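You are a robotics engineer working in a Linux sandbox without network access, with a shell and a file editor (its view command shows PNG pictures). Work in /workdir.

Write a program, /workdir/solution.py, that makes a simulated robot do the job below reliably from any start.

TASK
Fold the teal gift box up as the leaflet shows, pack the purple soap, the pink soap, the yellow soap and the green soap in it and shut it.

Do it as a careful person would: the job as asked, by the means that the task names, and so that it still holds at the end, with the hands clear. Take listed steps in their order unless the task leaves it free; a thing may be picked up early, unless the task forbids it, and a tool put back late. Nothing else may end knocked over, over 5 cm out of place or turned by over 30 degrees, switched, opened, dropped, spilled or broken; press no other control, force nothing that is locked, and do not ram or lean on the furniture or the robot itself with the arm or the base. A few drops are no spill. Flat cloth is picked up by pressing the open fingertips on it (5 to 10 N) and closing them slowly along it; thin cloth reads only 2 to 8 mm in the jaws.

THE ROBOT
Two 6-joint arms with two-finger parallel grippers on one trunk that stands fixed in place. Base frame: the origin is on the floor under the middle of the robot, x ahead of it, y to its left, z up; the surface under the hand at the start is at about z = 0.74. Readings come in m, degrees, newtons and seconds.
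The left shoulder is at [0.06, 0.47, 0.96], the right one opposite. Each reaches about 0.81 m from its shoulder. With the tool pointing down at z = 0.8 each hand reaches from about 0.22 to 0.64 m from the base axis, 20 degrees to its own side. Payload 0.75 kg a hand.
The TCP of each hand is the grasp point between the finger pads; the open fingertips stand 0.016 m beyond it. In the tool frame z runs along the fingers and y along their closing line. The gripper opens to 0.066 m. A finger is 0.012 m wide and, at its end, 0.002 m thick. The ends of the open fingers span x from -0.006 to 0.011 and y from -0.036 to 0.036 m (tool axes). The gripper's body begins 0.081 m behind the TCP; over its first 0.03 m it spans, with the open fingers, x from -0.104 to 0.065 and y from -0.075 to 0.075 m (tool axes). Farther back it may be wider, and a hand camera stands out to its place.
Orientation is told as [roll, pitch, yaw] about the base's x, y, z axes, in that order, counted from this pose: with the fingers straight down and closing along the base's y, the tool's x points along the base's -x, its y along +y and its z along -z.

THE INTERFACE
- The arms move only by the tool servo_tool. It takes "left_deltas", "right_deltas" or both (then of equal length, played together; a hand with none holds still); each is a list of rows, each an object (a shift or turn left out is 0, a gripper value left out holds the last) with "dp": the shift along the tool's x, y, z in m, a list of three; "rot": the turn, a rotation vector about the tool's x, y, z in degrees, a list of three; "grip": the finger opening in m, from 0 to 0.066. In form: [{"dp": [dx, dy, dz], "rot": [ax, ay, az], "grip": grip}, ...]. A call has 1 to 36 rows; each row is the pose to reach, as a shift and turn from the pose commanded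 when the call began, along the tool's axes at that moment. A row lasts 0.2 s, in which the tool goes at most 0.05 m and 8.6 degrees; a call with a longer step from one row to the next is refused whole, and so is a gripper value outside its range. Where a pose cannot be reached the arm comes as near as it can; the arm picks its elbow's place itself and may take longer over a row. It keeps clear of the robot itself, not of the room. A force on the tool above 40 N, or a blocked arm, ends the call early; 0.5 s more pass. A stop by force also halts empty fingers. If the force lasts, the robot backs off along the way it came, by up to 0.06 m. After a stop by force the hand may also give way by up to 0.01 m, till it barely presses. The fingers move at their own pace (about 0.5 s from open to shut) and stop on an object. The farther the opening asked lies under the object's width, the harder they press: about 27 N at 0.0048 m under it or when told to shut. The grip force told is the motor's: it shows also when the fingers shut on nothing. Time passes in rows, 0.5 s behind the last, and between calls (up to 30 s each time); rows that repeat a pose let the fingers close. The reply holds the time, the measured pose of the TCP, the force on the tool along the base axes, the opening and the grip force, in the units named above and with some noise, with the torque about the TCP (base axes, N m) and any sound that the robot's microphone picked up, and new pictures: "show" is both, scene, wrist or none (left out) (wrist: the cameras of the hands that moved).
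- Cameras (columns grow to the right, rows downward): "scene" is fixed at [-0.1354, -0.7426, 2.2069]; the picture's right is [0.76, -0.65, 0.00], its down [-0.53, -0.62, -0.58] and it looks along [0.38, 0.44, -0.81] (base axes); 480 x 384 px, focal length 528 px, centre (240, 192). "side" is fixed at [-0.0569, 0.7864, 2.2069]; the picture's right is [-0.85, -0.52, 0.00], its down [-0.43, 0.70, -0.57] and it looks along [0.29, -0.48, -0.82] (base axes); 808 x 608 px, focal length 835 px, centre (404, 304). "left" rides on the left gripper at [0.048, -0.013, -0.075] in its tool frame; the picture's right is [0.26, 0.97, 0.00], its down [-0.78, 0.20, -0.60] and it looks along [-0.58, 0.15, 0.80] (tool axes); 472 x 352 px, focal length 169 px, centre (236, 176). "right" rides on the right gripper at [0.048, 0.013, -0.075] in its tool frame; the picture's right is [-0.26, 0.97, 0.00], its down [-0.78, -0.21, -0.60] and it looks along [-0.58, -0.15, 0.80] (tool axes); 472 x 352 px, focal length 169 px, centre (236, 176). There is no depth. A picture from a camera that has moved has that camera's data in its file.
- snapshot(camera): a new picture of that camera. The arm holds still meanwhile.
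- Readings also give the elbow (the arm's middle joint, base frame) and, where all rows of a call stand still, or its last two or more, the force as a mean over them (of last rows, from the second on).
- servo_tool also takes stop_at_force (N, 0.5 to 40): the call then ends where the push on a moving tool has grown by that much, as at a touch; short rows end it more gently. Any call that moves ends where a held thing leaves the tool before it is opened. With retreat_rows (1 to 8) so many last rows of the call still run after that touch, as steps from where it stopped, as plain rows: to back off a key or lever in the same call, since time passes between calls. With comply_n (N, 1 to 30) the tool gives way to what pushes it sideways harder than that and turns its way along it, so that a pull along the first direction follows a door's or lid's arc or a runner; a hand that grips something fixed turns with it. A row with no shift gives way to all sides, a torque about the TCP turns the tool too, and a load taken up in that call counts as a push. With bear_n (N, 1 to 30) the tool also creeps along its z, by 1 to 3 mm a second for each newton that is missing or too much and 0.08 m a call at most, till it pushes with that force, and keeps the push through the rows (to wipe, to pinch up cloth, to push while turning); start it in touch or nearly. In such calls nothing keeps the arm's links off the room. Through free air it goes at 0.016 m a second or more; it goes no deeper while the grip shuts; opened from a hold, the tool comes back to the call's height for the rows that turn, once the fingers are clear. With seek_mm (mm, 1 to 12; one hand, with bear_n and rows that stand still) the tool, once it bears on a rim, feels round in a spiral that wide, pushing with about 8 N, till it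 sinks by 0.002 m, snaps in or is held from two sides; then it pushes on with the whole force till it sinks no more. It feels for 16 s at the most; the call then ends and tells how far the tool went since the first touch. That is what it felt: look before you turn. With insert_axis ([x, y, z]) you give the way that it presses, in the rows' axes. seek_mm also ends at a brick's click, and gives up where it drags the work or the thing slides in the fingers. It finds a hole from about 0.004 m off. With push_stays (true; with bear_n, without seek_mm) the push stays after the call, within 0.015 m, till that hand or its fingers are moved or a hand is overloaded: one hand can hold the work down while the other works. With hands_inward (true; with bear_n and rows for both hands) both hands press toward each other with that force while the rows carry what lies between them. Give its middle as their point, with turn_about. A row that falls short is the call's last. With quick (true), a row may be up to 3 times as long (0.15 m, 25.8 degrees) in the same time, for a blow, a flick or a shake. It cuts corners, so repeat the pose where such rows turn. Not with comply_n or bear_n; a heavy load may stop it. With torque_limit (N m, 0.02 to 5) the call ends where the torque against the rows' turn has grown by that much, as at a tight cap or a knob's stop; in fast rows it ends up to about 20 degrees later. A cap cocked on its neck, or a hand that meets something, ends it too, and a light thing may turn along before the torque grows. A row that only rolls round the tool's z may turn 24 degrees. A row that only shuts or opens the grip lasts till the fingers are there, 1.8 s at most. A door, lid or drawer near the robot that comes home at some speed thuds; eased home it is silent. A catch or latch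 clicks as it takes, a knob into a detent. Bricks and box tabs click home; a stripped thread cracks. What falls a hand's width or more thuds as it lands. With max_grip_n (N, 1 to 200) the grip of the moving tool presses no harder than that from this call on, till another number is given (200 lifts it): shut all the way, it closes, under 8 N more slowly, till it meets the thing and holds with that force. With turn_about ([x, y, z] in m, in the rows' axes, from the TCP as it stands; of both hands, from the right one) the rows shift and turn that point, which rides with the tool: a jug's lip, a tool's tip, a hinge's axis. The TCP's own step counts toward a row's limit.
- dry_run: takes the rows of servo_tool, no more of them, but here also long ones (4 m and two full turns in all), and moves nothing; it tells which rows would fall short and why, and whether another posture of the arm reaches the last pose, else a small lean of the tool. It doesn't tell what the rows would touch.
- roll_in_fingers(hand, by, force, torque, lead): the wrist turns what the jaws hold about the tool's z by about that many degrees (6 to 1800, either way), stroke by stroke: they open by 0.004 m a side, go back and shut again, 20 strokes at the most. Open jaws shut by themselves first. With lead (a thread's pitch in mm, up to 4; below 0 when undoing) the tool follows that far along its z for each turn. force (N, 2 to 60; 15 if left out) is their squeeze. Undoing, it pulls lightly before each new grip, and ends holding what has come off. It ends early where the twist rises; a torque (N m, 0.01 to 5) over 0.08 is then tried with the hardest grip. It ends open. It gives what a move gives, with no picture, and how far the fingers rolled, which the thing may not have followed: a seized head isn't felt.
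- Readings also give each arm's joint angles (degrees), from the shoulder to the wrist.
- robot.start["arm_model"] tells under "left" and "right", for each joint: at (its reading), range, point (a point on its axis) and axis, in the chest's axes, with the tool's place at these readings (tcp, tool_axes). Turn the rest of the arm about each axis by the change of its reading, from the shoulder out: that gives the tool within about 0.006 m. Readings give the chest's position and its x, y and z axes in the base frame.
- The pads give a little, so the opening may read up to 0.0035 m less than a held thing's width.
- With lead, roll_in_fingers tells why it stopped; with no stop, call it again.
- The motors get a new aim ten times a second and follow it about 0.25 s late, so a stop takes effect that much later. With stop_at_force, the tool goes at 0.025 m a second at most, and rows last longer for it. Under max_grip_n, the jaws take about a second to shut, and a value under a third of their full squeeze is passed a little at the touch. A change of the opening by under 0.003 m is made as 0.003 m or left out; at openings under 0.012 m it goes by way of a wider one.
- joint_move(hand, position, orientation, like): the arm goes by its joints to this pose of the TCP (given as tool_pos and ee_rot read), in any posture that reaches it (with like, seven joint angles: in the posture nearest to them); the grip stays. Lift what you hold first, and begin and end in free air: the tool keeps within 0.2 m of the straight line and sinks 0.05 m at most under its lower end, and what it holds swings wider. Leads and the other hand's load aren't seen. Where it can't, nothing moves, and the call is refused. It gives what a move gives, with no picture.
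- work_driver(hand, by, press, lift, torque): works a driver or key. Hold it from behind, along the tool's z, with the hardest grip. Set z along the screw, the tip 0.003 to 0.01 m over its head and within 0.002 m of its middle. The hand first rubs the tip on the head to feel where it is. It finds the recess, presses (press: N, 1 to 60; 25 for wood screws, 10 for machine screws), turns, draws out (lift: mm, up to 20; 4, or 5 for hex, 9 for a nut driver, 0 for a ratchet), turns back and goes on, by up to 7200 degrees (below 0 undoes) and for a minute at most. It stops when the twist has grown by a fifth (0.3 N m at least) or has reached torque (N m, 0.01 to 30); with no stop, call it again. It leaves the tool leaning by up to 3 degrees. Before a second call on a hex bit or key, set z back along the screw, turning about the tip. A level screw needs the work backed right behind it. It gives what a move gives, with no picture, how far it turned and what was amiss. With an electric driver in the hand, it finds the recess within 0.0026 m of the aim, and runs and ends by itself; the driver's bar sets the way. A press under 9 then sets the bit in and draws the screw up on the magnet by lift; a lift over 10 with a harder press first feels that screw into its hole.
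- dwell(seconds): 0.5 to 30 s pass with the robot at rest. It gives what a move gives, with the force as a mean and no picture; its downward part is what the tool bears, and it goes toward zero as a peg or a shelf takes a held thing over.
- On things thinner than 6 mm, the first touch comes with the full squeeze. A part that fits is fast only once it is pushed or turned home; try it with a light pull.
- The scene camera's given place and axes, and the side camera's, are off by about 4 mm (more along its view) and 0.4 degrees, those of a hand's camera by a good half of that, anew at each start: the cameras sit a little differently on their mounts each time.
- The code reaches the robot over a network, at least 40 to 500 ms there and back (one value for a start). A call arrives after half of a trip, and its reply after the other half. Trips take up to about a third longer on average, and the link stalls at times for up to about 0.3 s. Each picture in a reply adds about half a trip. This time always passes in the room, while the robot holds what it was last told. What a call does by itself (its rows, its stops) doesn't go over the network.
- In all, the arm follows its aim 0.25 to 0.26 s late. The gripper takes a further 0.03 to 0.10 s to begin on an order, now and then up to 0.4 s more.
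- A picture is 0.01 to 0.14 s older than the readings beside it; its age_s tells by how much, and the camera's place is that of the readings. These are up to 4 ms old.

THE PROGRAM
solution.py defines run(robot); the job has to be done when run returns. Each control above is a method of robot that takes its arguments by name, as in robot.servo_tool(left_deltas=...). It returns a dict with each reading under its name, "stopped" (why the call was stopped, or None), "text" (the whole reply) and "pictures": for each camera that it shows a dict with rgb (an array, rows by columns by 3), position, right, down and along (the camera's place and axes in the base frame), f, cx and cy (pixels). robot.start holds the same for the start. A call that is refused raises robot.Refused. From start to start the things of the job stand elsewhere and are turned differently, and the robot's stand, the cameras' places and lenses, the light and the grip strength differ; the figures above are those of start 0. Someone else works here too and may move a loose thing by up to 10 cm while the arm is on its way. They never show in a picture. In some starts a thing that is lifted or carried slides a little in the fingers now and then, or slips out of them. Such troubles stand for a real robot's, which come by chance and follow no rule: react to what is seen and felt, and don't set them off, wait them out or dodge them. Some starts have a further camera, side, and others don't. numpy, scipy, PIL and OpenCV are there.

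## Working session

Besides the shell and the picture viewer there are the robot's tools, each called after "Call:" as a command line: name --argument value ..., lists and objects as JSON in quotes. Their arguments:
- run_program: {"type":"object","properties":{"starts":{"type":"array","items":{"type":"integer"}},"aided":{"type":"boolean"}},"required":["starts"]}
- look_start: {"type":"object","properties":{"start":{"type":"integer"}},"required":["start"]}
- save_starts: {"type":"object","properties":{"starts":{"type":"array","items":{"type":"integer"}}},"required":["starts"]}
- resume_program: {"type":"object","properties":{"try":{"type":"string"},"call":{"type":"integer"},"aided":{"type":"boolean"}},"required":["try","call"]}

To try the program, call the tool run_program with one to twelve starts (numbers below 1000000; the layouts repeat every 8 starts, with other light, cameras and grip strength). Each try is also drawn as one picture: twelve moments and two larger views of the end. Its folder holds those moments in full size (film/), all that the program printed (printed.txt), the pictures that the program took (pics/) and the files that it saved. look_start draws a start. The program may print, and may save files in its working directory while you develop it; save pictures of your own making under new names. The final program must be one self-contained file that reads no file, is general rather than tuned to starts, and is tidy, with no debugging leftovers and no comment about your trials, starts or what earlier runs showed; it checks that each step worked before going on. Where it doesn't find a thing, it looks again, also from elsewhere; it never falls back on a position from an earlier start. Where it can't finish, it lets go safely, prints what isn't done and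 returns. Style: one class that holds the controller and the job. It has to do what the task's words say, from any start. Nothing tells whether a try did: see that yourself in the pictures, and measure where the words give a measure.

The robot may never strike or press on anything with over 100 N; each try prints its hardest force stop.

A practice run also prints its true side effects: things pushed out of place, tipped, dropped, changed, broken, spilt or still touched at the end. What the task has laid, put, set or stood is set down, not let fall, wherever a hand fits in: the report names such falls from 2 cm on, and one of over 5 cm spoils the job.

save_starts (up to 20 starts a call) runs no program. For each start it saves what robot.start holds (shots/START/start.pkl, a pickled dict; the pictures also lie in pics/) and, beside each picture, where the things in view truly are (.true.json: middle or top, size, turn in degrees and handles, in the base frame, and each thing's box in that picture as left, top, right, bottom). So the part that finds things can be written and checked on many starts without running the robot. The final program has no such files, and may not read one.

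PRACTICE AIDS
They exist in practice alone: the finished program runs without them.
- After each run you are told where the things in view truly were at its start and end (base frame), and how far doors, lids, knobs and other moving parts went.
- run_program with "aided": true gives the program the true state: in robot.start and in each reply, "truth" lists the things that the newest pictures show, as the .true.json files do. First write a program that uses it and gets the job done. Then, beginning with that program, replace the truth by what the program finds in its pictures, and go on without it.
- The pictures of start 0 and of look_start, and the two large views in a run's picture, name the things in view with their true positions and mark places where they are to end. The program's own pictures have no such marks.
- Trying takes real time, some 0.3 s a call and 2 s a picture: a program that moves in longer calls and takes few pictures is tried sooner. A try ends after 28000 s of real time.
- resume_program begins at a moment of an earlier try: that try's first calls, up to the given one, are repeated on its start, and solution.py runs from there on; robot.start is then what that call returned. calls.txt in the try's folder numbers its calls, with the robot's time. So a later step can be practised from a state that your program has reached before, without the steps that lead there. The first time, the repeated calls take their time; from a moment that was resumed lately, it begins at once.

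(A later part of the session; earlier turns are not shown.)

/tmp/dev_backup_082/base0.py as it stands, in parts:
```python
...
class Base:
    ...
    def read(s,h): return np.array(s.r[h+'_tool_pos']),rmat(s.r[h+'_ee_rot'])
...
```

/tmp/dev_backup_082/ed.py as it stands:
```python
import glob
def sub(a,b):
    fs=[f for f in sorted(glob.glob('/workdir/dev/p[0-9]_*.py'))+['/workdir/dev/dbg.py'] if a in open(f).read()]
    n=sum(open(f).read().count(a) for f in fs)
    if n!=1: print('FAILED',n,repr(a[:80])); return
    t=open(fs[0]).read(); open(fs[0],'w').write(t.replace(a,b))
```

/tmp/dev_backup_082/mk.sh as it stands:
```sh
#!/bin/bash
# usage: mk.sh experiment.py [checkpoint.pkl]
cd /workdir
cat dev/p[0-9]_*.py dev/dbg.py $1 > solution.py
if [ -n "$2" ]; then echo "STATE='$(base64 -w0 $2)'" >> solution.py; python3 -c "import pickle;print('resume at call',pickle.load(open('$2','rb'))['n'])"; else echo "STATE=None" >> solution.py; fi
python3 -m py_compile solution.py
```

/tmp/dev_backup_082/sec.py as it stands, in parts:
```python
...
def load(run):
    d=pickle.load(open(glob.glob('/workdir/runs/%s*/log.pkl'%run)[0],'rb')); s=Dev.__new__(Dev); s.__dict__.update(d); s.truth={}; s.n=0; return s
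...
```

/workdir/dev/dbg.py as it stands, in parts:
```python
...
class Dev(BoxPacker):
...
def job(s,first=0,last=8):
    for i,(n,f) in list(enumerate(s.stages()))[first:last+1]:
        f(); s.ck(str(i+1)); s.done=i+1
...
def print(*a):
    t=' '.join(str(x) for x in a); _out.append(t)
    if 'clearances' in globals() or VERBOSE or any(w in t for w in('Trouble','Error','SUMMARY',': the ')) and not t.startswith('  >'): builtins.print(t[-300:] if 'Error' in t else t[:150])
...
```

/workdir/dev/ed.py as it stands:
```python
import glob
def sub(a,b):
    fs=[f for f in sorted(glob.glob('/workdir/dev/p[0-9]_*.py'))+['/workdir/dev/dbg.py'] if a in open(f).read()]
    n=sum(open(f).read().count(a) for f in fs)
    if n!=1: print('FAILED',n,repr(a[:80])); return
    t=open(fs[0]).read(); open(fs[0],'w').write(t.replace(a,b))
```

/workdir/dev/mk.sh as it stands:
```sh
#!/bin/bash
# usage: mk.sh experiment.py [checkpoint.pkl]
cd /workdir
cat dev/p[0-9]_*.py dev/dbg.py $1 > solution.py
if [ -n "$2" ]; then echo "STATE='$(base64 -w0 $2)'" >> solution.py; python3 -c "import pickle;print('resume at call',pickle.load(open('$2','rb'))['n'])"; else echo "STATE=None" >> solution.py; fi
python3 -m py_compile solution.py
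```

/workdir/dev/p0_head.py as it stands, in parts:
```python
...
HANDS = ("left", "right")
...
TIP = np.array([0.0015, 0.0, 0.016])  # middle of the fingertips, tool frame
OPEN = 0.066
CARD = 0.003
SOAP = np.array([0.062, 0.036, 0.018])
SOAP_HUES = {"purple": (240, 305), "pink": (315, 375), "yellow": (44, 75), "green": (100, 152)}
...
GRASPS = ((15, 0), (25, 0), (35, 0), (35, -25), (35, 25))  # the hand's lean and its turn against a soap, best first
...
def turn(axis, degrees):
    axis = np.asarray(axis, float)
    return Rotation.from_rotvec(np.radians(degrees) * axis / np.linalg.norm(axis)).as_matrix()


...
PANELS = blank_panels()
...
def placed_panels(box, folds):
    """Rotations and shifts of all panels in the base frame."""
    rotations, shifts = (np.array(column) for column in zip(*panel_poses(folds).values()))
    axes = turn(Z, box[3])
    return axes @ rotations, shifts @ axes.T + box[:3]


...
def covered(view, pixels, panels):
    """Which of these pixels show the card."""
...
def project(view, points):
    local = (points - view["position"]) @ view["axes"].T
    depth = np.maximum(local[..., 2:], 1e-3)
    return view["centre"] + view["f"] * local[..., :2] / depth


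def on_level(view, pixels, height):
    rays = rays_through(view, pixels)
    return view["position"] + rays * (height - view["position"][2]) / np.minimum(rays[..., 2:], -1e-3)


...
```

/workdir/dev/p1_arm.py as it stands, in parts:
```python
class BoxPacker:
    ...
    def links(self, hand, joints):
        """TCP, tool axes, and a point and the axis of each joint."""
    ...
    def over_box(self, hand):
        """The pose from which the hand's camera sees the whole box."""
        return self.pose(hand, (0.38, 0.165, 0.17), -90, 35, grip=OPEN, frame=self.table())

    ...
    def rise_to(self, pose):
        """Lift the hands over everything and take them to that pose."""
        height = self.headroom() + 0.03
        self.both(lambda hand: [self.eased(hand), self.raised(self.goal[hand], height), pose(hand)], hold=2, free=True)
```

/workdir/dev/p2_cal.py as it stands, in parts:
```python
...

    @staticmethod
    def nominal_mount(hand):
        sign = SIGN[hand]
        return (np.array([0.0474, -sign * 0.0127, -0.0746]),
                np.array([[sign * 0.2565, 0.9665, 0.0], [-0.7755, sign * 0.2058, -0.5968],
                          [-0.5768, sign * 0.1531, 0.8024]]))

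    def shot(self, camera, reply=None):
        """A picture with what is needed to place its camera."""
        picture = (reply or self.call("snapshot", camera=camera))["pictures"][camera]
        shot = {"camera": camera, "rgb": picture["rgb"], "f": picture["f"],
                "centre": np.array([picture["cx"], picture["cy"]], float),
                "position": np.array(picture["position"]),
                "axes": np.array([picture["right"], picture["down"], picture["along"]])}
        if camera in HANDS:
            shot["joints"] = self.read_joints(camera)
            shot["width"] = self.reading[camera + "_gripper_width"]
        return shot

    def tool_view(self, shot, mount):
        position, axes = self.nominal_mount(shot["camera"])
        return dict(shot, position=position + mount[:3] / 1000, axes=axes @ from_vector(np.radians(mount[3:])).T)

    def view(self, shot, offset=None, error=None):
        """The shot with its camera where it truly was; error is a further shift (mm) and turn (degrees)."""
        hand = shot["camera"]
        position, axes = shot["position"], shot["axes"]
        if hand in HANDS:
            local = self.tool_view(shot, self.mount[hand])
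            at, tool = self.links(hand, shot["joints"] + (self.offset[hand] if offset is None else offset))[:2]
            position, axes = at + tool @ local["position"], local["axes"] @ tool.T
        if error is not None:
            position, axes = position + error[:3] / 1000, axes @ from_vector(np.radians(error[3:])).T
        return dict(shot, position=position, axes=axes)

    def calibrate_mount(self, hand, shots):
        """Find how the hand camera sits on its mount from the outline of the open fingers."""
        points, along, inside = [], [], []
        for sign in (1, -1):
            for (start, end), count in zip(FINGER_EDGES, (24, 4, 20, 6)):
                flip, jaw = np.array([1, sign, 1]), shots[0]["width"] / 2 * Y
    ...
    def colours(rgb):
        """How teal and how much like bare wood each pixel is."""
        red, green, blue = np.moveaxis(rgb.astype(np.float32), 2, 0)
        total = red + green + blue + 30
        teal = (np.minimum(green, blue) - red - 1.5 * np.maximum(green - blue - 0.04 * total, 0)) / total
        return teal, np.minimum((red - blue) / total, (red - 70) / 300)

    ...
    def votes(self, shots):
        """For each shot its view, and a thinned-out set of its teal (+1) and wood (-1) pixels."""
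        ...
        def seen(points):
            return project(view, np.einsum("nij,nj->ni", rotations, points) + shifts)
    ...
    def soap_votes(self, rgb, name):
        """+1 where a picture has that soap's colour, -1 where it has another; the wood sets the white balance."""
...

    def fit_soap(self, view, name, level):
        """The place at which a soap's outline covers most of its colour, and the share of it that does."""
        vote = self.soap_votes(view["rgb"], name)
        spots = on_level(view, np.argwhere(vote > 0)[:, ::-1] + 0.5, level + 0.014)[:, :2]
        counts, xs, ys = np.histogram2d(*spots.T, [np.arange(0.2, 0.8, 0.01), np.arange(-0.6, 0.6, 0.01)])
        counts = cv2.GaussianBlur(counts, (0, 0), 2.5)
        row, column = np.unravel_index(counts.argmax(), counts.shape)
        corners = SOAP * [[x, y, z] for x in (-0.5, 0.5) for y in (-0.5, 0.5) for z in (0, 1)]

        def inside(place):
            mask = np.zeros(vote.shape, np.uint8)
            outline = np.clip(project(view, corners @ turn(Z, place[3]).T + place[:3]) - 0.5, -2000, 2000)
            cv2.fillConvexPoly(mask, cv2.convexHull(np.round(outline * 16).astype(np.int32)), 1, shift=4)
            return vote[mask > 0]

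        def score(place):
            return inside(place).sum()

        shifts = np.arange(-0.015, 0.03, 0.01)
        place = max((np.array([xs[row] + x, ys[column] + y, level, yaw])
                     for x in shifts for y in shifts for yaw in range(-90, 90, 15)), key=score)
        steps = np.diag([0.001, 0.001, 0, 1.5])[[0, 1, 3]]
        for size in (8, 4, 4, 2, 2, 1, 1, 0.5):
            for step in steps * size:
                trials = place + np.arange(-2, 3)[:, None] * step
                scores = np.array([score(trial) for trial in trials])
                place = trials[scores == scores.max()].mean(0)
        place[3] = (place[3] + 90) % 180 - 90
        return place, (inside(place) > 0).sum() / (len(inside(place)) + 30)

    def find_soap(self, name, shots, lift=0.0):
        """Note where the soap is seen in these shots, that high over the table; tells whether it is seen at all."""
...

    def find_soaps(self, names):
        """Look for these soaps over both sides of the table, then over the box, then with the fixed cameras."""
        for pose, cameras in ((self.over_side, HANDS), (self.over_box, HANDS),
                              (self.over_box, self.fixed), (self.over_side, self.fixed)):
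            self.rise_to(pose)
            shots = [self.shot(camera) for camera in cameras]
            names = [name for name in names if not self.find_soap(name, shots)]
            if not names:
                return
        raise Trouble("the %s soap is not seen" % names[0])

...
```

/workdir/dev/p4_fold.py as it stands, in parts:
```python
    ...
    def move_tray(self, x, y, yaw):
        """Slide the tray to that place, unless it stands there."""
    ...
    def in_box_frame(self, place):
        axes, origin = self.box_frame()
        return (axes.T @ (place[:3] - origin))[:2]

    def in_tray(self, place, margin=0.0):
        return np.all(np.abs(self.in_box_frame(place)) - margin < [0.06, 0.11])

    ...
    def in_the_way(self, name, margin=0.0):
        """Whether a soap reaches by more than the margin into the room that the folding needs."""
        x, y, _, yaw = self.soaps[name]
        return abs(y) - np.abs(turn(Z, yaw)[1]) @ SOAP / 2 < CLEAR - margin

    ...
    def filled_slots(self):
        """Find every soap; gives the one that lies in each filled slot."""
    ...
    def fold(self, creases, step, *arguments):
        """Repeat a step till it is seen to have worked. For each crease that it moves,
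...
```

```bash
cd /workdir; head -30 dev/sec.py; cat > dev/soapchk.py <<'E'
import sys,time; a=sys.argv; sys.argv=['x']; __name__='lg'; exec(open('/workdir/dev/sec.py').read())
for run in a[1:]:
    s=load(run); S=s.shots; logs={l['n']:l for l in s.log}; s.soaps={}; E=[]; miss=0; tot=0; out=[]; seen=[0,0]
    td=s.tdelta
    for A,B in zip(S,S[1:]):
        if not(A['camera']=='left' and B['camera']=='right' and B['n']==A['n']+1 and B['n']+1 in logs): continue
        nx=logs[B['n']+1]; s.box=nx['box'].copy(); s.folds=dict(nx['folds']); s.offset=dict(nx['offset'])
        pa,pb=(s.links(x['camera'],x['joints'])[0] for x in (A,B))
        if abs(pa[1]+pb[1])>.03 or pa[2]<.88 or pa[1]>.25 or s.box[0]<.1 or B['n']<20: continue
        for n in SOAP_HUES:
            t=B['truth'].get(n+' soap')
            if not t: continue
            tp=np.r_[np.array(t['centre'][:2])+td[:2],s.box[2],(t['yaw']+180)%180-90]
            tin=s.in_tray(tp)
            if tin and abs(s.box[3])>20: continue
            f=BoxPacker.find_soap(s,n,[A,B],CARD if s.folds['back']>20 else 0)
            if tin:
                if not f: out.append('%d %s MISSED in box %.2f'%(B['n'],n,s.report_soap)); continue
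                e=(s.soaps[n]-tp)*[1000,1000,0,1]; e[3]=(e[3]+90)%180-90; E.append([*e[[0,1,3]],s.report_soap*100])
            else:
                seen[int(f)]+=1
                if f and s.folds['back']>20 and s.in_tray(s.soaps[n]): out.append('%d %s FALSE in tray %.2f'%(B['n'],n,s.report_soap))
                if f and s.in_the_way(n,.02): out.append('%d %s in the way %.2f est %s true %s'%(B['n'],n,s.report_soap,s.soaps[n].round(3),tp.round(3)))
    E=np.array(E).reshape(-1,4)
    print(run,'loose unseen/seen',seen,'in box',len(E),'max err',np.abs(E[:,:3]).max(0).round() if len(E) else '','min share',E[:,3].min().round() if len(E) else ''); [print('   ',o) for o in out[:6]]
E
for r in 082_start17 082_start18 082_start19 082_start20 082_start21 082_start22 082_start23 082_start24 090_start34 090_start37; do timeout 550 python3 dev/soapchk.py $r > /tmp/sc_$r.txt 2>&1 & done; wait; cat /tmp/sc_*.txt; nproc
```

```text
# side section (box x-z plane) of card and hands at logged calls: sec.py run n1,n2,.. [y0 y1]
import sys,glob,pickle
src=''.join(open(f).read() for f in sorted(glob.glob('/workdir/dev/p[0-9]_*.py')))+open('/workdir/dev/dbg.py').read(); exec(src); exec(open('/workdir/dev/geo.py').read())
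from PIL import Image,ImageDraw
def load(run):
    d=pickle.load(open(glob.glob('/workdir/runs/%s*/log.pkl'%run)[0],'rb')); s=Dev.__new__(Dev); s.__dict__.update(d); s.truth={}; s.n=0; return s
def at(s,n):
    s.truth={}
    for l in s.log:
        if l['n']>n: break
        s.n=l['n']; s.note(l['r']); last=l
        if 'left_tool_pos' in l['r']: s.reading=l['r']
    s.offset=last.get('offset',s.offset)
    s.folds={**last['folds'],**{k:t['now'] for k,t in s.truth.items() if 'now' in t and k in PANELS}}
    for k,t in s.truth.items():
        if 'now' in t and k not in PANELS: pass
    s.box=s.tbox()+(s.tdelta if s.tdelta is not None else 0)
if __name__=='__main__':
    s=load(sys.argv[1]); ns=[int(a) for a in sys.argv[2].split(',')]; ax=int(sys.argv[3]) if len(sys.argv)>3 else 0
    c0=float(sys.argv[4]) if len(sys.argv)>4 else 0; K=int(sys.argv[5]) if len(sys.argv)>5 else 2400
    W=Image.new('RGB',(500*min(3,len(ns)),420*((len(ns)+2)//3)),'white'); D=ImageDraw.Draw(W)
    for i,n in enumerate(ns):
        at(s,n); A,o=s.box_frame(); ox,oy=500*(i%3)+250,420*(i//3)+400
        def px(P): return [(ox+(p[ax]-c0)*K,oy-p[2]*K) for p in P]
        for h,col in zip(HANDS,('red','blue')):
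            F,B,_=hand_pts(s,h,s.read_joints(h)+s.offset[h],s.reading[h+'_gripper_width'])
            for x,y in px((np.vstack([F,B])-o)@A):
                if abs(x-ox)<248 and oy-400<y: D.point((x,y),col)
        for k,(R,t) in panel_poses(s.folds).items():
            P=np.c_[np.array(PANELS[k][3]),np.full(len(PANELS[k][3]),CARD/2)]@R.T+t; q=[(min(max(x,ox-249),ox+249),max(y,oy-400)) for x,y in px(P)]; D.line(q+q[:1],'teal',1)
082_start17 loose unseen/seen [14, 122] in box 12 max err [ 3.  3. 32.] min share 42.0
    392 green in the way 0.34 est [ 0.356  0.022  0.74  -3.   ] true [ 0.543 -0.253  0.74  -1.   ]
    436 pink in the way 0.87 est [  0.597   0.205   0.74  -84.   ] true [0.618 0.187 0.74  1.   ]
    451 pink in the way 0.86 est [  0.591   0.206   0.74  -85.5  ] true [0.611 0.189 0.74  3.   ]
082_start18 loose unseen/seen [34, 96] in box 10 max err [ 3.  6. 31.] min share 40.0
082_start19 loose unseen/seen [21, 109] in box 10 max err [ 3.  3. 38.] min share 41.0
082_start20 loose unseen/seen [51, 82] in box 15 max err [ 2. 23.  9.] min share 42.0
    424 yellow in the way 0.69 est [ 0.369 -0.211  0.738  9.75 ] true [ 0.358 -0.208  0.738  1.   ]
    439 green in the way 0.70 est [ 0.367 -0.211  0.738  9.   ] true [ 0.355 -0.211  0.738  1.   ]
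082_start21 loose unseen/seen [22, 111] in box 15 max err [ 3. 21. 12.] min share 33.0
    432 yellow in the way 0.72 est [ 0.362 -0.21   0.74  -4.5  ] true [ 0.348 -0.209  0.74  -1.   ]
    447 green in the way 0.73 est [ 0.363 -0.207  0.74  -1.5  ] true [ 0.349 -0.21   0.74   0.   ]
082_start22 loose unseen/seen [28, 105] in box 15 max err [ 5. 33. 11.] min share 27.0
    425 yellow in the way 0.72 est [ 0.362 -0.204  0.739  0.375] true [ 0.351 -0.205  0.739  1.   ]
    440 green in the way 0.72 est [  0.356  -0.214   0.739 -83.25 ] true [ 0.354 -0.206  0.739  0.   ]
082_start23 loose unseen/seen [19, 114] in box 15 max err [ 3. 14. 11.] min share 34.0
    439 yellow in the way 0.73 est [ 0.358 -0.209  0.741 -3.75 ] true [ 0.345 -0.207  0.741  0.   ]
082_start24 loose unseen/seen [29, 108] in box 15 max err [ 1. 16. 17.] min share 27.0
    441 yellow in the way 0.72 est [ 0.363 -0.206  0.741  0.   ] true [ 0.346 -0.204  0.741 -1.   ]
090_start34 loose unseen/seen [8, 78] in box 10 max err [2. 3. 8.] min share 42.0
090_start37 loose unseen/seen [16, 70] in box 8 max err [ 3. 14. 33.] min share 32.0
    425 green in the way 0.59 est [  0.241  -0.117   0.74  -28.5  ] true [  0.242  -0.117   0.74  -27.   ]
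2
```

```bash
cd /workdir; cat > dev/pairs.py <<'E'
# collects the over_box picture pairs of logged runs into /tmp/pairs.pkl
import sys; a=sys.argv; sys.argv=['x']; __name__='lg'; exec(open('/workdir/dev/sec.py').read())
P=[]
for run in a[1:]:
    s=load(run); S=s.shots; logs={l['n']:l for l in s.log}; td=s.tdelta
    for A,B in zip(S,S[1:]):
        if not(A['camera']=='left' and B['camera']=='right' and B['n']==A['n']+1 and B['n']+1 in logs): continue
        nx=logs[B['n']+1]; s.box=nx['box'].copy(); s.folds=dict(nx['folds']); s.offset=dict(nx['offset']); s.grip={h:OPEN for h in HANDS}
        if B['n']<25 or any(np.linalg.norm(s.links(x['camera'],x['joints'])[0]-s.over_box(x['camera'])[0])>.035 for x in (A,B)): continue
        T={n:np.r_[np.array(t['centre'][:2])+td[:2],s.box[2],(t['yaw']+180)%180-90] for n in SOAP_HUES for t in [B['truth'].get(n+' soap')] if t}
        P.append(dict(run=run,n=B['n'],views=[{k:v for k,v in s.view(x).items() if k in('rgb','f','centre','position','axes','camera')} for x in (A,B)],box=s.box,folds=s.folds,T=T))
pickle.dump(P,open('/tmp/pairs.pkl','wb')); print(len(P))
E
python3 dev/pairs.py 082_start17 082_start18 082_start19 082_start20 082_start21 082_start22 082_start23 082_start24 090_start34 090_start37 080_start9 080_start10 080_start11 080_start12 080_start13 080_start14 080_start15 080_start16
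cat > dev/soapchk.py <<'E'
import sys; a=sys.argv; sys.argv=['x']; __name__='lg'; exec(open('/workdir/dev/sec.py').read())
P=pickle.load(open('/tmp/pairs.pkl','rb')); s=Dev.__new__(Dev); s.view=lambda v:v; s.soaps={}; E=[]
for p in P:
    s.box,s.folds=p['box'],p['folds']
    if (s.folds['back']>20 and abs(s.box[3])<20)!=(a[1]=='pack'): continue
    for n,tp in p['T'].items():
        tin=s.in_tray(tp); f=BoxPacker.find_soap(s,n,p['views'],CARD*(a[1]=='pack')); tag='%s %d %s %.2f'%(p['run'],p['n'],n,s.report_soap)
        if tin and a[1]=='pack':
            if not f: builtins.print(tag,'MISSED'); continue
            e=(s.soaps[n]-tp)*[1000,1000,0,1]; e[3]=(e[3]+90)%180-90; E.append([*e[[0,1,3]],s.report_soap*100])
            if np.any(np.abs(e)>[8,7,1,15]): builtins.print(tag,e.round(),s.in_box_frame(tp).round(3))
        elif f and not tin and (s.in_tray(s.soaps[n]) or s.in_the_way(n,.02)): builtins.print(tag,'FALSE',s.soaps[n].round(3),tp.round(3))
if E: E=np.array(E); builtins.print(len(E),'rms',np.sqrt((E**2).mean(0)).round(1),'max',np.abs(E).max(0).round(),'min share',E[:,3].min())
E
python3 dev/soapchk.py pack
```

```text
447
082_start17 436 pink 0.87 FALSE [  0.597   0.205   0.74  -84.   ] [0.618 0.187 0.74  1.   ]
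082_start17 451 pink 0.86 FALSE [  0.591   0.206   0.74  -85.5  ] [0.611 0.189 0.74  3.   ]
082_start17 466 purple 0.42 [-2. -1.  0. 32.] [0.011 0.075]
082_start18 457 yellow 0.47 [-0.  2.  0. 31.] [ 0.001 -0.072]
082_start19 419 purple 0.41 [ -2.   0.   0. -38.] [0.006 0.074]
082_start19 449 purple 0.42 [ -2.  -1.   0. -28.] [0.006 0.075]
082_start20 447 yellow 0.49 [ -1. -23.   0.  -1.] [ 0.004 -0.071]
082_start21 455 yellow 0.48 [ -2. -21.   0. -12.] [ 0.002 -0.073]
082_start24 464 purple 0.46 [-1. -3.  0. 17.] [0.006 0.077]
090_start37 382 purple 0.43 [ -2.  -1.   0. -28.] [0.002 0.074]
090_start37 397 purple 0.43 [  0.  -1.   0. -33.] [0.002 0.074]
080_start9 419 yellow 0.47 [  2. -20.   0.   4.] [ 0.003 -0.074]
080_start9 434 purple 0.45 [-2. -1.  0. 17.] [0.004 0.075]
080_start11 421 yellow 0.49 [  1. -21.   0.  -1.] [ 0.005 -0.072]
080_start11 436 purple 0.41 [-3.  0.  0. 16.] [0.004 0.075]
080_start11 436 yellow 0.47 [  0. -22.   0.  -1.] [ 0.005 -0.072]
080_start14 383 purple 0.42 [ 0. -1.  0. 16.] [0.004 0.074]
080_start15 401 yellow 0.43 [ -2.  -0.   0. -20.] [ 0.008 -0.074]
080_start15 416 yellow 0.41 [-2.  1.  0. 22.] [ 0.008 -0.074]
080_start16 432 yellow 0.47 [ -2. -20.   0.  -4.] [ 0.006 -0.072]
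080_start16 447 purple 0.41 [ -3.  -4.   0. -45.] [0.006 0.074]
183 rms [ 1.4  4.5  8.5 54.5] max [ 3. 23. 45. 65.] min share 40.316205533596836
```

```bash
cd /workdir; sed -n '/== ck 7/,/== ck 8/p' runs/082_start17/out.txt | grep -v '  >' | cut -c1-130; python3 - <<'E'
import pickle,numpy as np,cv2
P=pickle.load(open('/tmp/pairs.pkl','rb')); t=[]
for r,n in (('082_start17',392),('082_start17',436),('082_start20',447),('080_start16',447)):
    p=[p for p in P if p['run']==r and p['n']==n]
    if p:
        for v in p[0]['views']: t.append(v['rgb'][...,::-1])
while len(t)%3: t.append(t[0]*0)
cv2.imwrite('/tmp/v.png',np.vstack([np.hstack(t[i:i+3]) for i in range(0,len(t),3)]))
d=pickle.load(open('runs/082_start17/log.pkl','rb')); last=None
for e in d['log']:
    for q in e['r'].get('truth') or []:
        if q['name']=='pink soap' and (q['centre'],q['yaw'],q.get('tilt'))!=last: last=(q['centre'],q['yaw'],q.get('tilt')); print(e['n'],last)
E
```

```text
== ck 7 call 396 t 921.2
399 app:take_tray a0.98 mv [4 3 0] err [-0.4  5.4 -0.4] 
406 ins:move_tray a0.97 mv [-2 -4  0] err [-1.9 -0.5 -0.2] 
412 purple 0.63 [0.295 0.284 0.74  5.25 ] err [-3 -1  0]
417 pac:attempt a0.97 mv [2 0 0] err [-0.1 -0.7 -0.6] 
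422 packed | back=45 lbe=85 lid=0 top=84 | ([0.352, -0.003, 0.741], -2.0, 0) | err L [ 0 -1 -1] R [-2  0 -3] Ft 0.0 -0.1
425 ins:pack a0.97 mv [-4  6  0] err [-2.2 -0.5 -0. ] 
425 purple 0.59 [0.352 0.072 0.74  0.   ] err [-2 -2  2]
425 in box purple [ 0.0045 -0.0021]
427 pink 0.66 [0.549  0.2485 0.74   0.75  ] err [-4  0  2]
pack soap: the left hand holds 0.0 mm
436 ins:pack a0.97 mv [1 0 0] err [-1.7 -0.6 -0.1] 
436 pink 0.87 [  0.597    0.205    0.7401 -84.    ] err [-21  18 -85]
436 in box pink [0.2472 0.1825]
438 pink 0.67 [0.6155 0.186  0.7401 1.5   ] err [-2 -1  0]
440 pink 0.66 [0.616  0.187  0.7401 1.5   ] err [-2  0  0]
pack soap: the left hand holds 0.0 mm
451 ins:pack a0.97 mv [0 0 0] err [-2.  -0.3 -0.2] 
451 pink 0.86 [  0.591    0.2063   0.7401 -85.5   ] err [-20  17 -88]
451 in box pink [0.2414 0.1834]
453 pink 0.67 [0.608  0.188  0.7401 3.    ] err [-3 -1  0]
458 pac:attempt a0.98 mv [ 1 -1  0] err [-0.9 -0.8 -0.6] 
463 packed |  | ([0.352, -0.002, 0.741], -2.0, 0) | err L [ 1  1 -1] R [2 2 1] Ft -0.0 -0.3
466 ins:pack a0.96 mv [-1  1  0] err [-2.3 -0.6 -0.1] 
466 pink 0.57 [ 0.3494  0.029   0.7401 -1.5   ] err [-2  1  0]
466 in box pink [0.0023 0.0031]
468 yellow 0.66 [ 0.31   -0.251   0.7401  0.    ] err [ 5 -2  1]
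473 pac:attempt a0.97 mv [3 1 0] err [0.4 0.  0.2] 
478 packed |  | ([0.352, -0.004, 0.741], -2.0, 0) | err L [-2  2  0] R [-1  0  0] Ft 0.0 -0.2
481 ins:pack a0.88 mv [-2 -2  0] err [-1.9 -0.5 -0.1] 
481 yellow 0.57 [ 0.346  -0.07    0.7402 -0.75  ] err [1 0 0]
481 in box yellow [-0.0002  0.0028]
483 green 0.63 [ 0.5475 -0.249   0.7402 -0.75  ] err [5 4 0]
488 pac:attempt a0.86 mv [1 1 0] err [-0.7  0.2  0. ] 
493 packed |  | ([0.352, -0.004, 0.741], -2.0, 0) | err L [ 0  2 -4] R [ 0  1 -3] Ft 0.0 -0.2
496 ins:pack a0.89 mv [-2 -1  0] err [-2.7 -0.6 -0.1] 
496 green 0.56 [ 0.345  -0.0202  0.7402  0.    ] err [-2  2  1]
496 in box green [-0.001   0.0041]
== ck 8 call 496 t 1131.5
1 ([0.574, 0.206, 0.749], -94.0, 0)
18 ([0.573, 0.205, 0.749], -95.0, 0)
19 ([0.56, 0.244, 0.768], -91.0, 0)
20 ([0.56, 0.244, 0.749], -91.0, 0)
428 ([0.625, 0.183, 0.749], -89.0, 0)
442 ([0.625, 0.181, 0.749], -89.0, 0)
443 ([0.618, 0.185, 0.749], -87.0, 0)
455 ([0.617, 0.184, 0.749], -87.0, 0)
456 ([0.364, 0.208, 0.777], -91.0, 0)
459 ([0.362, 0.159, 0.801], -92.0, 0)
460 ([0.359, 0.024, 0.802], -92.0, 0)
461 ([0.358, 0.024, 0.752], -92.0, 0)
477 ([0.358, 0.023, 0.752], -92.0, 0)
502 ([0.392, 0.022, 0.753], -180.0, 1)
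503 ([0.393, 0.022, 0.752], -180.0, 0)
512 ([0.392, 0.024, 0.752], 180.0, 0)
513 ([0.393, 0.026, 0.763], 180.0, 10)
514 ([0.394, 0.026, 0.757], -180.0, 5)
515 ([0.393, 0.026, 0.752], 180.0, 0)
516 ([0.394, 0.031, 0.752], 180.0, 0)
519 ([0.398, 0.036, 0.752], 180.0, 0)
520 ([0.399, 0.038, 0.752], 179.0, 0)
522 ([0.4, 0.034, 0.752], 179.0, 0)
523 ([0.399, 0.036, 0.752], 180.0, 0)
524 ([0.399, 0.038, 0.752], 180.0, 0)
525 ([0.399, 0.039, 0.752], 180.0, 0)
526 ([0.398, 0.039, 0.752], 180.0, 0)
527 ([0.396, 0.041, 0.752], -180.0, 0)
```

View /tmp/v.png

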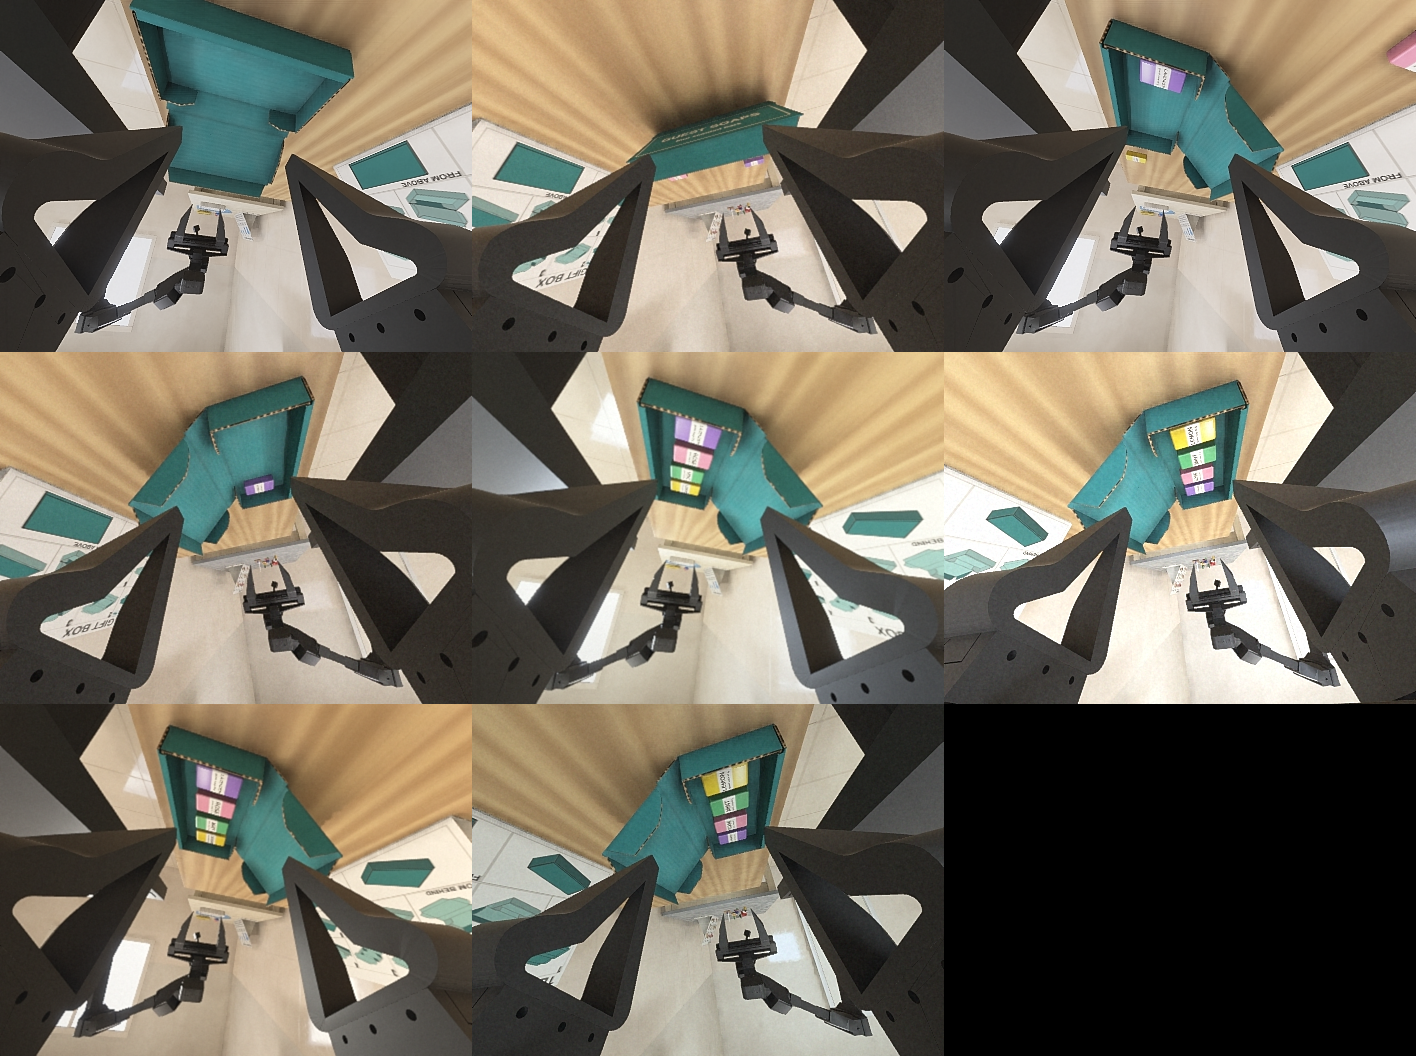

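```bash
cd /workdir/dev; python3 - <<'E'
t=open('p2_cal.py').read()
a=t.index('    def fit_soap('); b=t.index('    def find_soaps(')
new='''    @staticmethod
    def fit_soap(samples, level):
        """The place at which a soap's outline covers most of its colour in these views and their votes,
        and the largest share of the outline that has the colour."""
        spots = np.vstack([on_level(view, np.argwhere(vote > 0)[:, ::-1] + 0.5, level + 0.014)[:, :2]
                           for view, vote in samples])
        counts, xs, ys = np.histogram2d(*spots.T, [np.arange(0.2, 0.8, 0.01), np.arange(-0.6, 0.6, 0.01)])
        counts = cv2.GaussianBlur(counts, (0, 0), 2.5)
        row, column = np.unravel_index(counts.argmax(), counts.shape)
        corners = SOAP * [[x, y, z] for x in (-0.5, 0.5) for y in (-0.5, 0.5) for z in (0, 1)]

        def inside(place):
            for view, vote in samples:
                mask = np.zeros(vote.shape, np.uint8)
                outline = np.clip(project(view, corners @ turn(Z, place[3]).T + place[:3]) - 0.5, -2000, 2000)
                cv2.fillConvexPoly(mask, cv2.convexHull(np.round(outline * 16).astype(np.int32)), 1, shift=4)
                yield vote[mask > 0]

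        def score(place):
            return sum(votes.sum() for votes in inside(place))

        shifts = np.arange(-0.015, 0.03, 0.01)
        place = max((np.array([xs[row] + x, ys[column] + y, level, yaw])
                     for x in shifts for y in shifts for yaw in range(-90, 90, 15)), key=score)
        steps = np.diag([0.001, 0.001, 0, 1.5])[[0, 1, 3]]
        for size in (8, 4, 4, 2, 2, 1, 1, 0.5):
            for step in steps * size:
                trials = place + np.arange(-2, 3)[:, None] * step
                scores = np.array([score(trial) for trial in trials])
                place = trials[scores == scores.max()].mean(0)
        place[3] = (place[3] + 90) % 180 - 90
        return place, max((votes > 0).sum() / (len(votes) + 30) for votes in inside(place))

    def find_soap(self, name, shots, packed=False):
        """Note where the soap is seen best in these shots, and tell whether it is seen at all.
        In the tray, which hides parts of it, all shots count together and other colours count little."""
        samples = [(self.view(shot), self.soap_votes(shot["rgb"], name)) for shot in shots]
        if packed:
            place, share = self.fit_soap([(view, np.maximum(vote, -NEG)) for view, vote in samples], self.box[2] + CARD)
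        else:
            place, share = max((self.fit_soap([sample], self.box[2]) for sample in samples), key=lambda fit: fit[1])
        self.report_soap = share
        if share > 0.25:
            self.soaps[name] = np.r_[place[:2], self.box[2], place[3]]
        return share > 0.25

'''
open('p2_cal.py','w').write(t[:a]+new+t[b:])
E
cd ..; sed -i 's/^P=pickle/NEG=float(a[2]); P=pickle/' dev/soapchk.py; for n in 1 0.3; do (python3 dev/soapchk.py pack $n | tail -12 > /tmp/o$n.txt) & done; wait; tail -n 12 /tmp/o1.txt /tmp/o0.3.txt
```

```text
==> /tmp/o1.txt <==
080_start14 383 yellow 0.48 [0. 8. 0. 0.] [ 0.006 -0.072]
080_start14 398 purple 0.31 [  0. -10.   0.  -7.] [0.004 0.074]
080_start14 398 yellow 0.39 [-1. 14.  0.  0.] [ 0.006 -0.076]
080_start15 386 yellow 0.48 [-1.  8.  0.  1.] [ 0.008 -0.073]
080_start15 401 yellow 0.38 [-1. 15.  0. -4.] [ 0.008 -0.074]
080_start15 416 purple 0.30 [ -1. -13.   0.  -0.] [0.004 0.074]
080_start15 416 yellow 0.40 [ 0. 14.  0. -5.] [ 0.008 -0.074]
080_start16 432 purple 0.49 [ -1. -10.   0.  -2.] [0.007 0.075]
080_start16 432 yellow 0.38 [ 1. 12.  0. -3.] [ 0.006 -0.072]
080_start16 447 purple 0.35 [ -1. -10.   0.  -4.] [0.006 0.074]
080_start16 447 yellow 0.36 [ 1. 12.  0.  1.] [ 0.006 -0.073]
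183 rms [ 1.4  7.7  3.6 47.5] max [ 5. 15. 17. 60.] min share 28.209459459459456

==> /tmp/o0.3.txt <==
082_start17 436 pink 0.85 FALSE [  0.596   0.205   0.74  -82.5  ] [0.618 0.187 0.74  1.   ]
082_start17 451 pink 0.82 FALSE [  0.588   0.206   0.74  -77.25 ] [0.611 0.189 0.74  3.   ]
082_start17 496 purple 0.31 [-1. -9.  0.  4.] [0.011 0.075]
082_start18 442 purple 0.34 [ 1. -7.  0.  1.] [0.003 0.073]
080_start12 398 yellow 0.41 [-0.  7.  0. -7.] [ 0.005 -0.076]
183 rms [ 1.4  2.9  2.6 49.5] max [ 4.  9.  7. 59.] min share 31.058020477815703
```

```bash
cd /workdir; for n in 0.15 0.05; do (python3 dev/soapchk.py pack $n | tail -12 > /tmp/o$n.txt) & done; wait; tail -n 12 /tmp/o0.15.txt /tmp/o0.05.txt
```

```text
==> /tmp/o0.15.txt <==
082_start17 436 pink 0.85 FALSE [  0.596   0.205   0.74  -82.5  ] [0.618 0.187 0.74  1.   ]
082_start17 451 pink 0.82 FALSE [  0.587   0.206   0.74  -76.5  ] [0.611 0.189 0.74  3.   ]
183 rms [ 1.5  2.1  2.  50. ] max [ 5.  6.  7. 59.] min share 33.51254480286738

==> /tmp/o0.05.txt <==
082_start17 436 pink 0.80 FALSE [ 0.609  0.195  0.74  12.75 ] [0.618 0.187 0.74  1.   ]
082_start17 451 pink 0.82 FALSE [  0.588   0.206   0.74  -80.25 ] [0.611 0.189 0.74  3.   ]
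183 rms [ 1.4  1.9  1.8 50.3] max [ 4.  7.  9. 60.] min share 34.054054054054056
```

```bash
cd /workdir/dev; python3 - <<'E'
from ed import sub
sub("""            place, share = self.fit_soap([(view, np.maximum(vote, -NEG)) for view, vote in samples], self.box[2] + CARD)
""","""            place, share = self.fit_soap([(view, vote.clip(-0.15)) for view, vote in samples], self.box[2] + CARD)
""")
sub('''    def filled_slots(self):
        """Find every soap; gives the one that lies in each filled slot."""
''','''    def filled_slots(self, brought):
        """Find every soap, in the tray first if it was brought there; gives the one that lies in each filled slot."""
''')
sub('''                   if not (self.find_soap(name, shots, CARD) and self.in_tray(self.soaps[name]))]
''','''                   if not (name in brought and self.find_soap(name, shots, True) and self.in_tray(self.soaps[name]))]
''')
sub('''        for _ in range(15):
            self.move_tray(self.edge + 0.105, 0, 0)
            filled = self.filled_slots()
''','''        brought = set()
        for _ in range(15):
            self.move_tray(self.edge + 0.105, 0, 0)
            filled = self.filled_slots(brought)
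''')
sub('''max(free, key=lambda slot: slot * self.soaps[name][1] > 0))
''','''max(free, key=lambda slot: slot * self.soaps[name][1] > 0))
                brought.add(name)
''')
E
cd ..; sed -i 's/NEG=float(a\[2\]); //' dev/soapchk.py; (timeout 570 python3 dev/soapchk.py fold > /tmp/o.txt &) ; cat > dev/e24.py <<'E'
def main(s):
    if s.dry:
        s.box=np.array([.38,.04,.74,31]); s.edge=.246; s.folds=dict.fromkeys(PANELS,0.)
        s.soaps={n:np.array([*p,.74,a]) for n,p,a in(('purple',(.305,.28),5),('pink',(.62,.19),45),('yellow',(.30,-.25),-40),('green',(.616,-.274),40))}
        s.find_soaps=lambda n:s.rise_to(s.over_side)
        ps=s.pack_soap; la=s.lay_aside
        def pk(n,slot):
            ps(n,slot); s.soaps[n]=s.box+[.004,slot,0,0]; print('packed',n,slot)
            if n=='yellow': s.soaps['green']=np.array([.6,-.14,.74,-30])
        def lay(n,h,at):
            la(n,h,at); s.soaps[n]=np.r_[(s.goal[h][0]+s.goal[h][1]@TIP)[:2],.74,0]; print('laid',n,s.soaps[n],s.box)
        pk.__name__='pk'; s.pack_soap=pk; s.lay_aside=lay
    job(s)
E
dev/mk.sh dev/e24.py runs/004_start5/ck_cal.pkl; python3 dev/dry.py | tail -40; sleep 200; cat /tmp/o.txt
```

```text
resume at call 8
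  !! call 15 lay_aside lay {'left j6': 15}
laid pink [0.556 0.31  0.74  0.   ] [ 0.38  0.04  0.74 31.  ]
  !! call 29 travel approach {'left stand': 4}
  !! call 33 start_side attempt {'left stand': -2}
  !! call 38 both rise_to {'right finger/base': 9}
  !! call 42 travel approach {'right stand': 4}
  !! call 46 start_side attempt {'right stand': -2}
  !! call 51 both rise_to {'left finger/base': 8}
  !! call 64 both rise_to {'right finger/base': 9}
  !! call 76 both rise_to {'left finger/base': 8}
  !! call 84 travel approach {'left stand': 7}
  !! call 95 travel approach {'right stand': 7}
  !! call 109 travel approach {'left stand': 1}
  !! call 113 hold_down raise_front {'right body/right side': 4}
  !! call 114 raise_front attempt {'left stand': -5}
  !! call 121 both rise_to {'right finger/base': 9}
  !! call 134 travel roll_front {'left stand': 9}
  !! call 135 roll_front lock_front {'left j6': 20}
  !! call 165 both rise_to {'left finger/top': 8, 'right finger/top': 9}
  !! call 173 get_under fold_flap {'right j6': 15}
  !! call 186 both rise_to {'right finger/lid': 9}
  !! call 193 get_under fold_flap {'left j6': 15}
  !! call 206 both rise_to {'left finger/lid': 10}
  !! call 226 both rise_to {'left finger/lid': 8}
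  !! call 243 both rise_to {'left finger/top': 8}
  !! call 248 take_tray move_tray {'left body/left wing': 1}
  !! call 257 take_soap pack_soap {'left j6': 19}
packed purple 0.0245
packed pink 0.073
packed yellow -0.0245
  !! call 314 lay_aside lay {'right j6': 21}
  !! call 315 set_down lay_aside {'right j6': 19}
laid green [ 0.556 -0.25   0.74   0.   ] [0.351 0.095 0.74  0.   ]
packed green -0.073
  !! call 352 shut_lid attempt {'right body/tuck': 9}
  !! call 353 steer shut_lid {'right body/tuck': 2}
  !! call 354 steer shut_lid {'right body/lid': 1}
  !! call 373 both rise_to {'right finger/lid': 7}
dry: calls 375 time 1095
082_start17 392 green 0.35 FALSE [0.355 0.026 0.74  0.   ] [ 0.543 -0.253  0.74  -1.   ]
090_start37 425 green 0.60 FALSE [  0.24   -0.115   0.74  -28.5  ] [  0.242  -0.117   0.74  -27.   ]
080_start11 349 green 0.51 FALSE [0.378 0.026 0.741 0.375] [ 0.405 -0.25   0.741 -1.   ]
080_start12 324 green 0.29 FALSE [ 0.32   0.033  0.739 -0.75 ] [ 0.601 -0.271  0.739 36.   ]
080_start16 323 green 0.56 FALSE [ 0.342  0.183  0.742 -2.25 ] [ 0.512 -0.249  0.742  0.   ]
```

```bash
cd /workdir
cat > dev/greenchk.py <<'E'
import sys; a=sys.argv; sys.argv=['x']; __name__='lg'; exec(open('/workdir/dev/sec.py').read())
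P=pickle.load(open('/tmp/pairs.pkl','rb')); s=Dev.__new__(Dev)
corners = SOAP * [[x, y, z] for x in (-0.5, 0.5) for y in (-0.5, 0.5) for z in (0, 1)]
R={}
for p in P:
    if 'green' not in p['T'] or p['folds']['back']<20: continue
    for v in p['views']:
        rgb=v['rgb']; wood = rgb[s.colours(rgb)[1] > 0.08]; w=np.median(wood[:,0])
        gain = [1.0, 0.835, 0.62] / np.median(wood, 0) * w
        hsv=cv2.cvtColor((rgb * gain / 255).astype(np.float32), cv2.COLOR_RGB2HSV); hsv[...,2]/=w/255
        own=s.soap_votes(rgb,'green')>0; tp=p['T']['green']
        m=np.zeros(own.shape,np.uint8); o=np.clip(project(v,corners@turn(Z,tp[3]).T+tp[:3])-.5,-2000,2000); cv2.fillConvexPoly(m,cv2.convexHull(np.round(o).astype(np.int32)),1)
        big=cv2.dilate(m,np.ones((15,15),np.uint8))>0; card=covered(v,np.argwhere(np.ones_like(own))[:,::-1]+.5,placed_panels(p['box'],p['folds'])).reshape(own.shape) if (own&~big).sum()>400 else own&False
        r=R.setdefault(p['run'],[[],[]])
        if (own&(m>0)).sum()>150: r[0].append(hsv[own&(m>0)])
        if (own&~big&card).sum()>400: r[1].append(hsv[own&~big&card])
for k,(t,f) in R.items():
    q=lambda l:' '.join('%s'%np.percentile(np.vstack(l)[:,i],[10,50,90]).round(2 if i else 0) for i in range(3)) if l else '-'
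    builtins.print(k[4:],'true',q(t),'| false',q(f))
E
ls -la /tmp/pairs.pkl && python3 dev/greenchk.py
```

```text
-rw-r--r-- 1 agent agent 446110893 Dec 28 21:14 /tmp/pairs.pkl
start17 true [122. 137. 141.] [0.27 0.35 0.42] [0.36 0.96 1.02] | false [129. 145. 151.] [0.21 0.28 0.34] [0.34 0.41 0.48]
start18 true [120. 135. 140.] [0.27 0.35 0.41] [0.38 0.96 1.04] | false -
start19 true [127. 137. 141.] [0.28 0.36 0.43] [0.35 0.97 1.02] | false -
start20 true [118. 134. 140.] [0.27 0.35 0.41] [0.35 0.92 0.99] | false -
start21 true [132. 138. 142.] [0.28 0.38 0.45] [0.38 0.91 1.03] | false -
start22 true [131. 138. 143.] [0.29 0.38 0.45] [0.37 0.87 1.03] | false -
start23 true [125. 137. 141.] [0.29 0.37 0.43] [0.37 0.99 1.06] | false -
start24 true [126. 137. 142.] [0.28 0.35 0.42] [0.37 0.98 1.07] | false -
start34 true [132. 138. 143.] [0.3  0.38 0.44] [0.34 0.94 1.03] | false -
start37 true [114. 135. 137.] [0.33 0.39 0.43] [0.49 0.86 0.97] | false -
start9 true [127. 138. 143.] [0.3  0.37 0.43] [0.37 0.98 1.05] | false -
start10 true [125. 136. 141.] [0.27 0.36 0.43] [0.38 0.95 1.03] | false -
start11 true [120. 136. 143.] [0.29 0.37 0.43] [0.34 0.94 1.05] | false [116. 139. 150.] [0.21 0.27 0.35] [0.36 0.4  0.43]
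start12 true [130. 138. 143.] [0.28 0.37 0.43] [0.36 0.97 1.04] | false [136. 146. 151.] [0.21 0.25 0.29] [0.41 0.47 0.56]
start13 true [135. 139. 143.] [0.33 0.41 0.46] [0.36 0.88 1.04] | false -
start14 true [130. 138. 142.] [0.28 0.36 0.43] [0.39 0.98 1.09] | false [139. 148. 151.] [0.21 0.25 0.29] [0.42 0.51 0.58]
start15 true [119. 136. 141.] [0.28 0.35 0.42] [0.38 0.95 1.01] | false -
start16 true [125. 135. 141.] [0.28 0.37 0.44] [0.36 0.93 1.03] | false -
```

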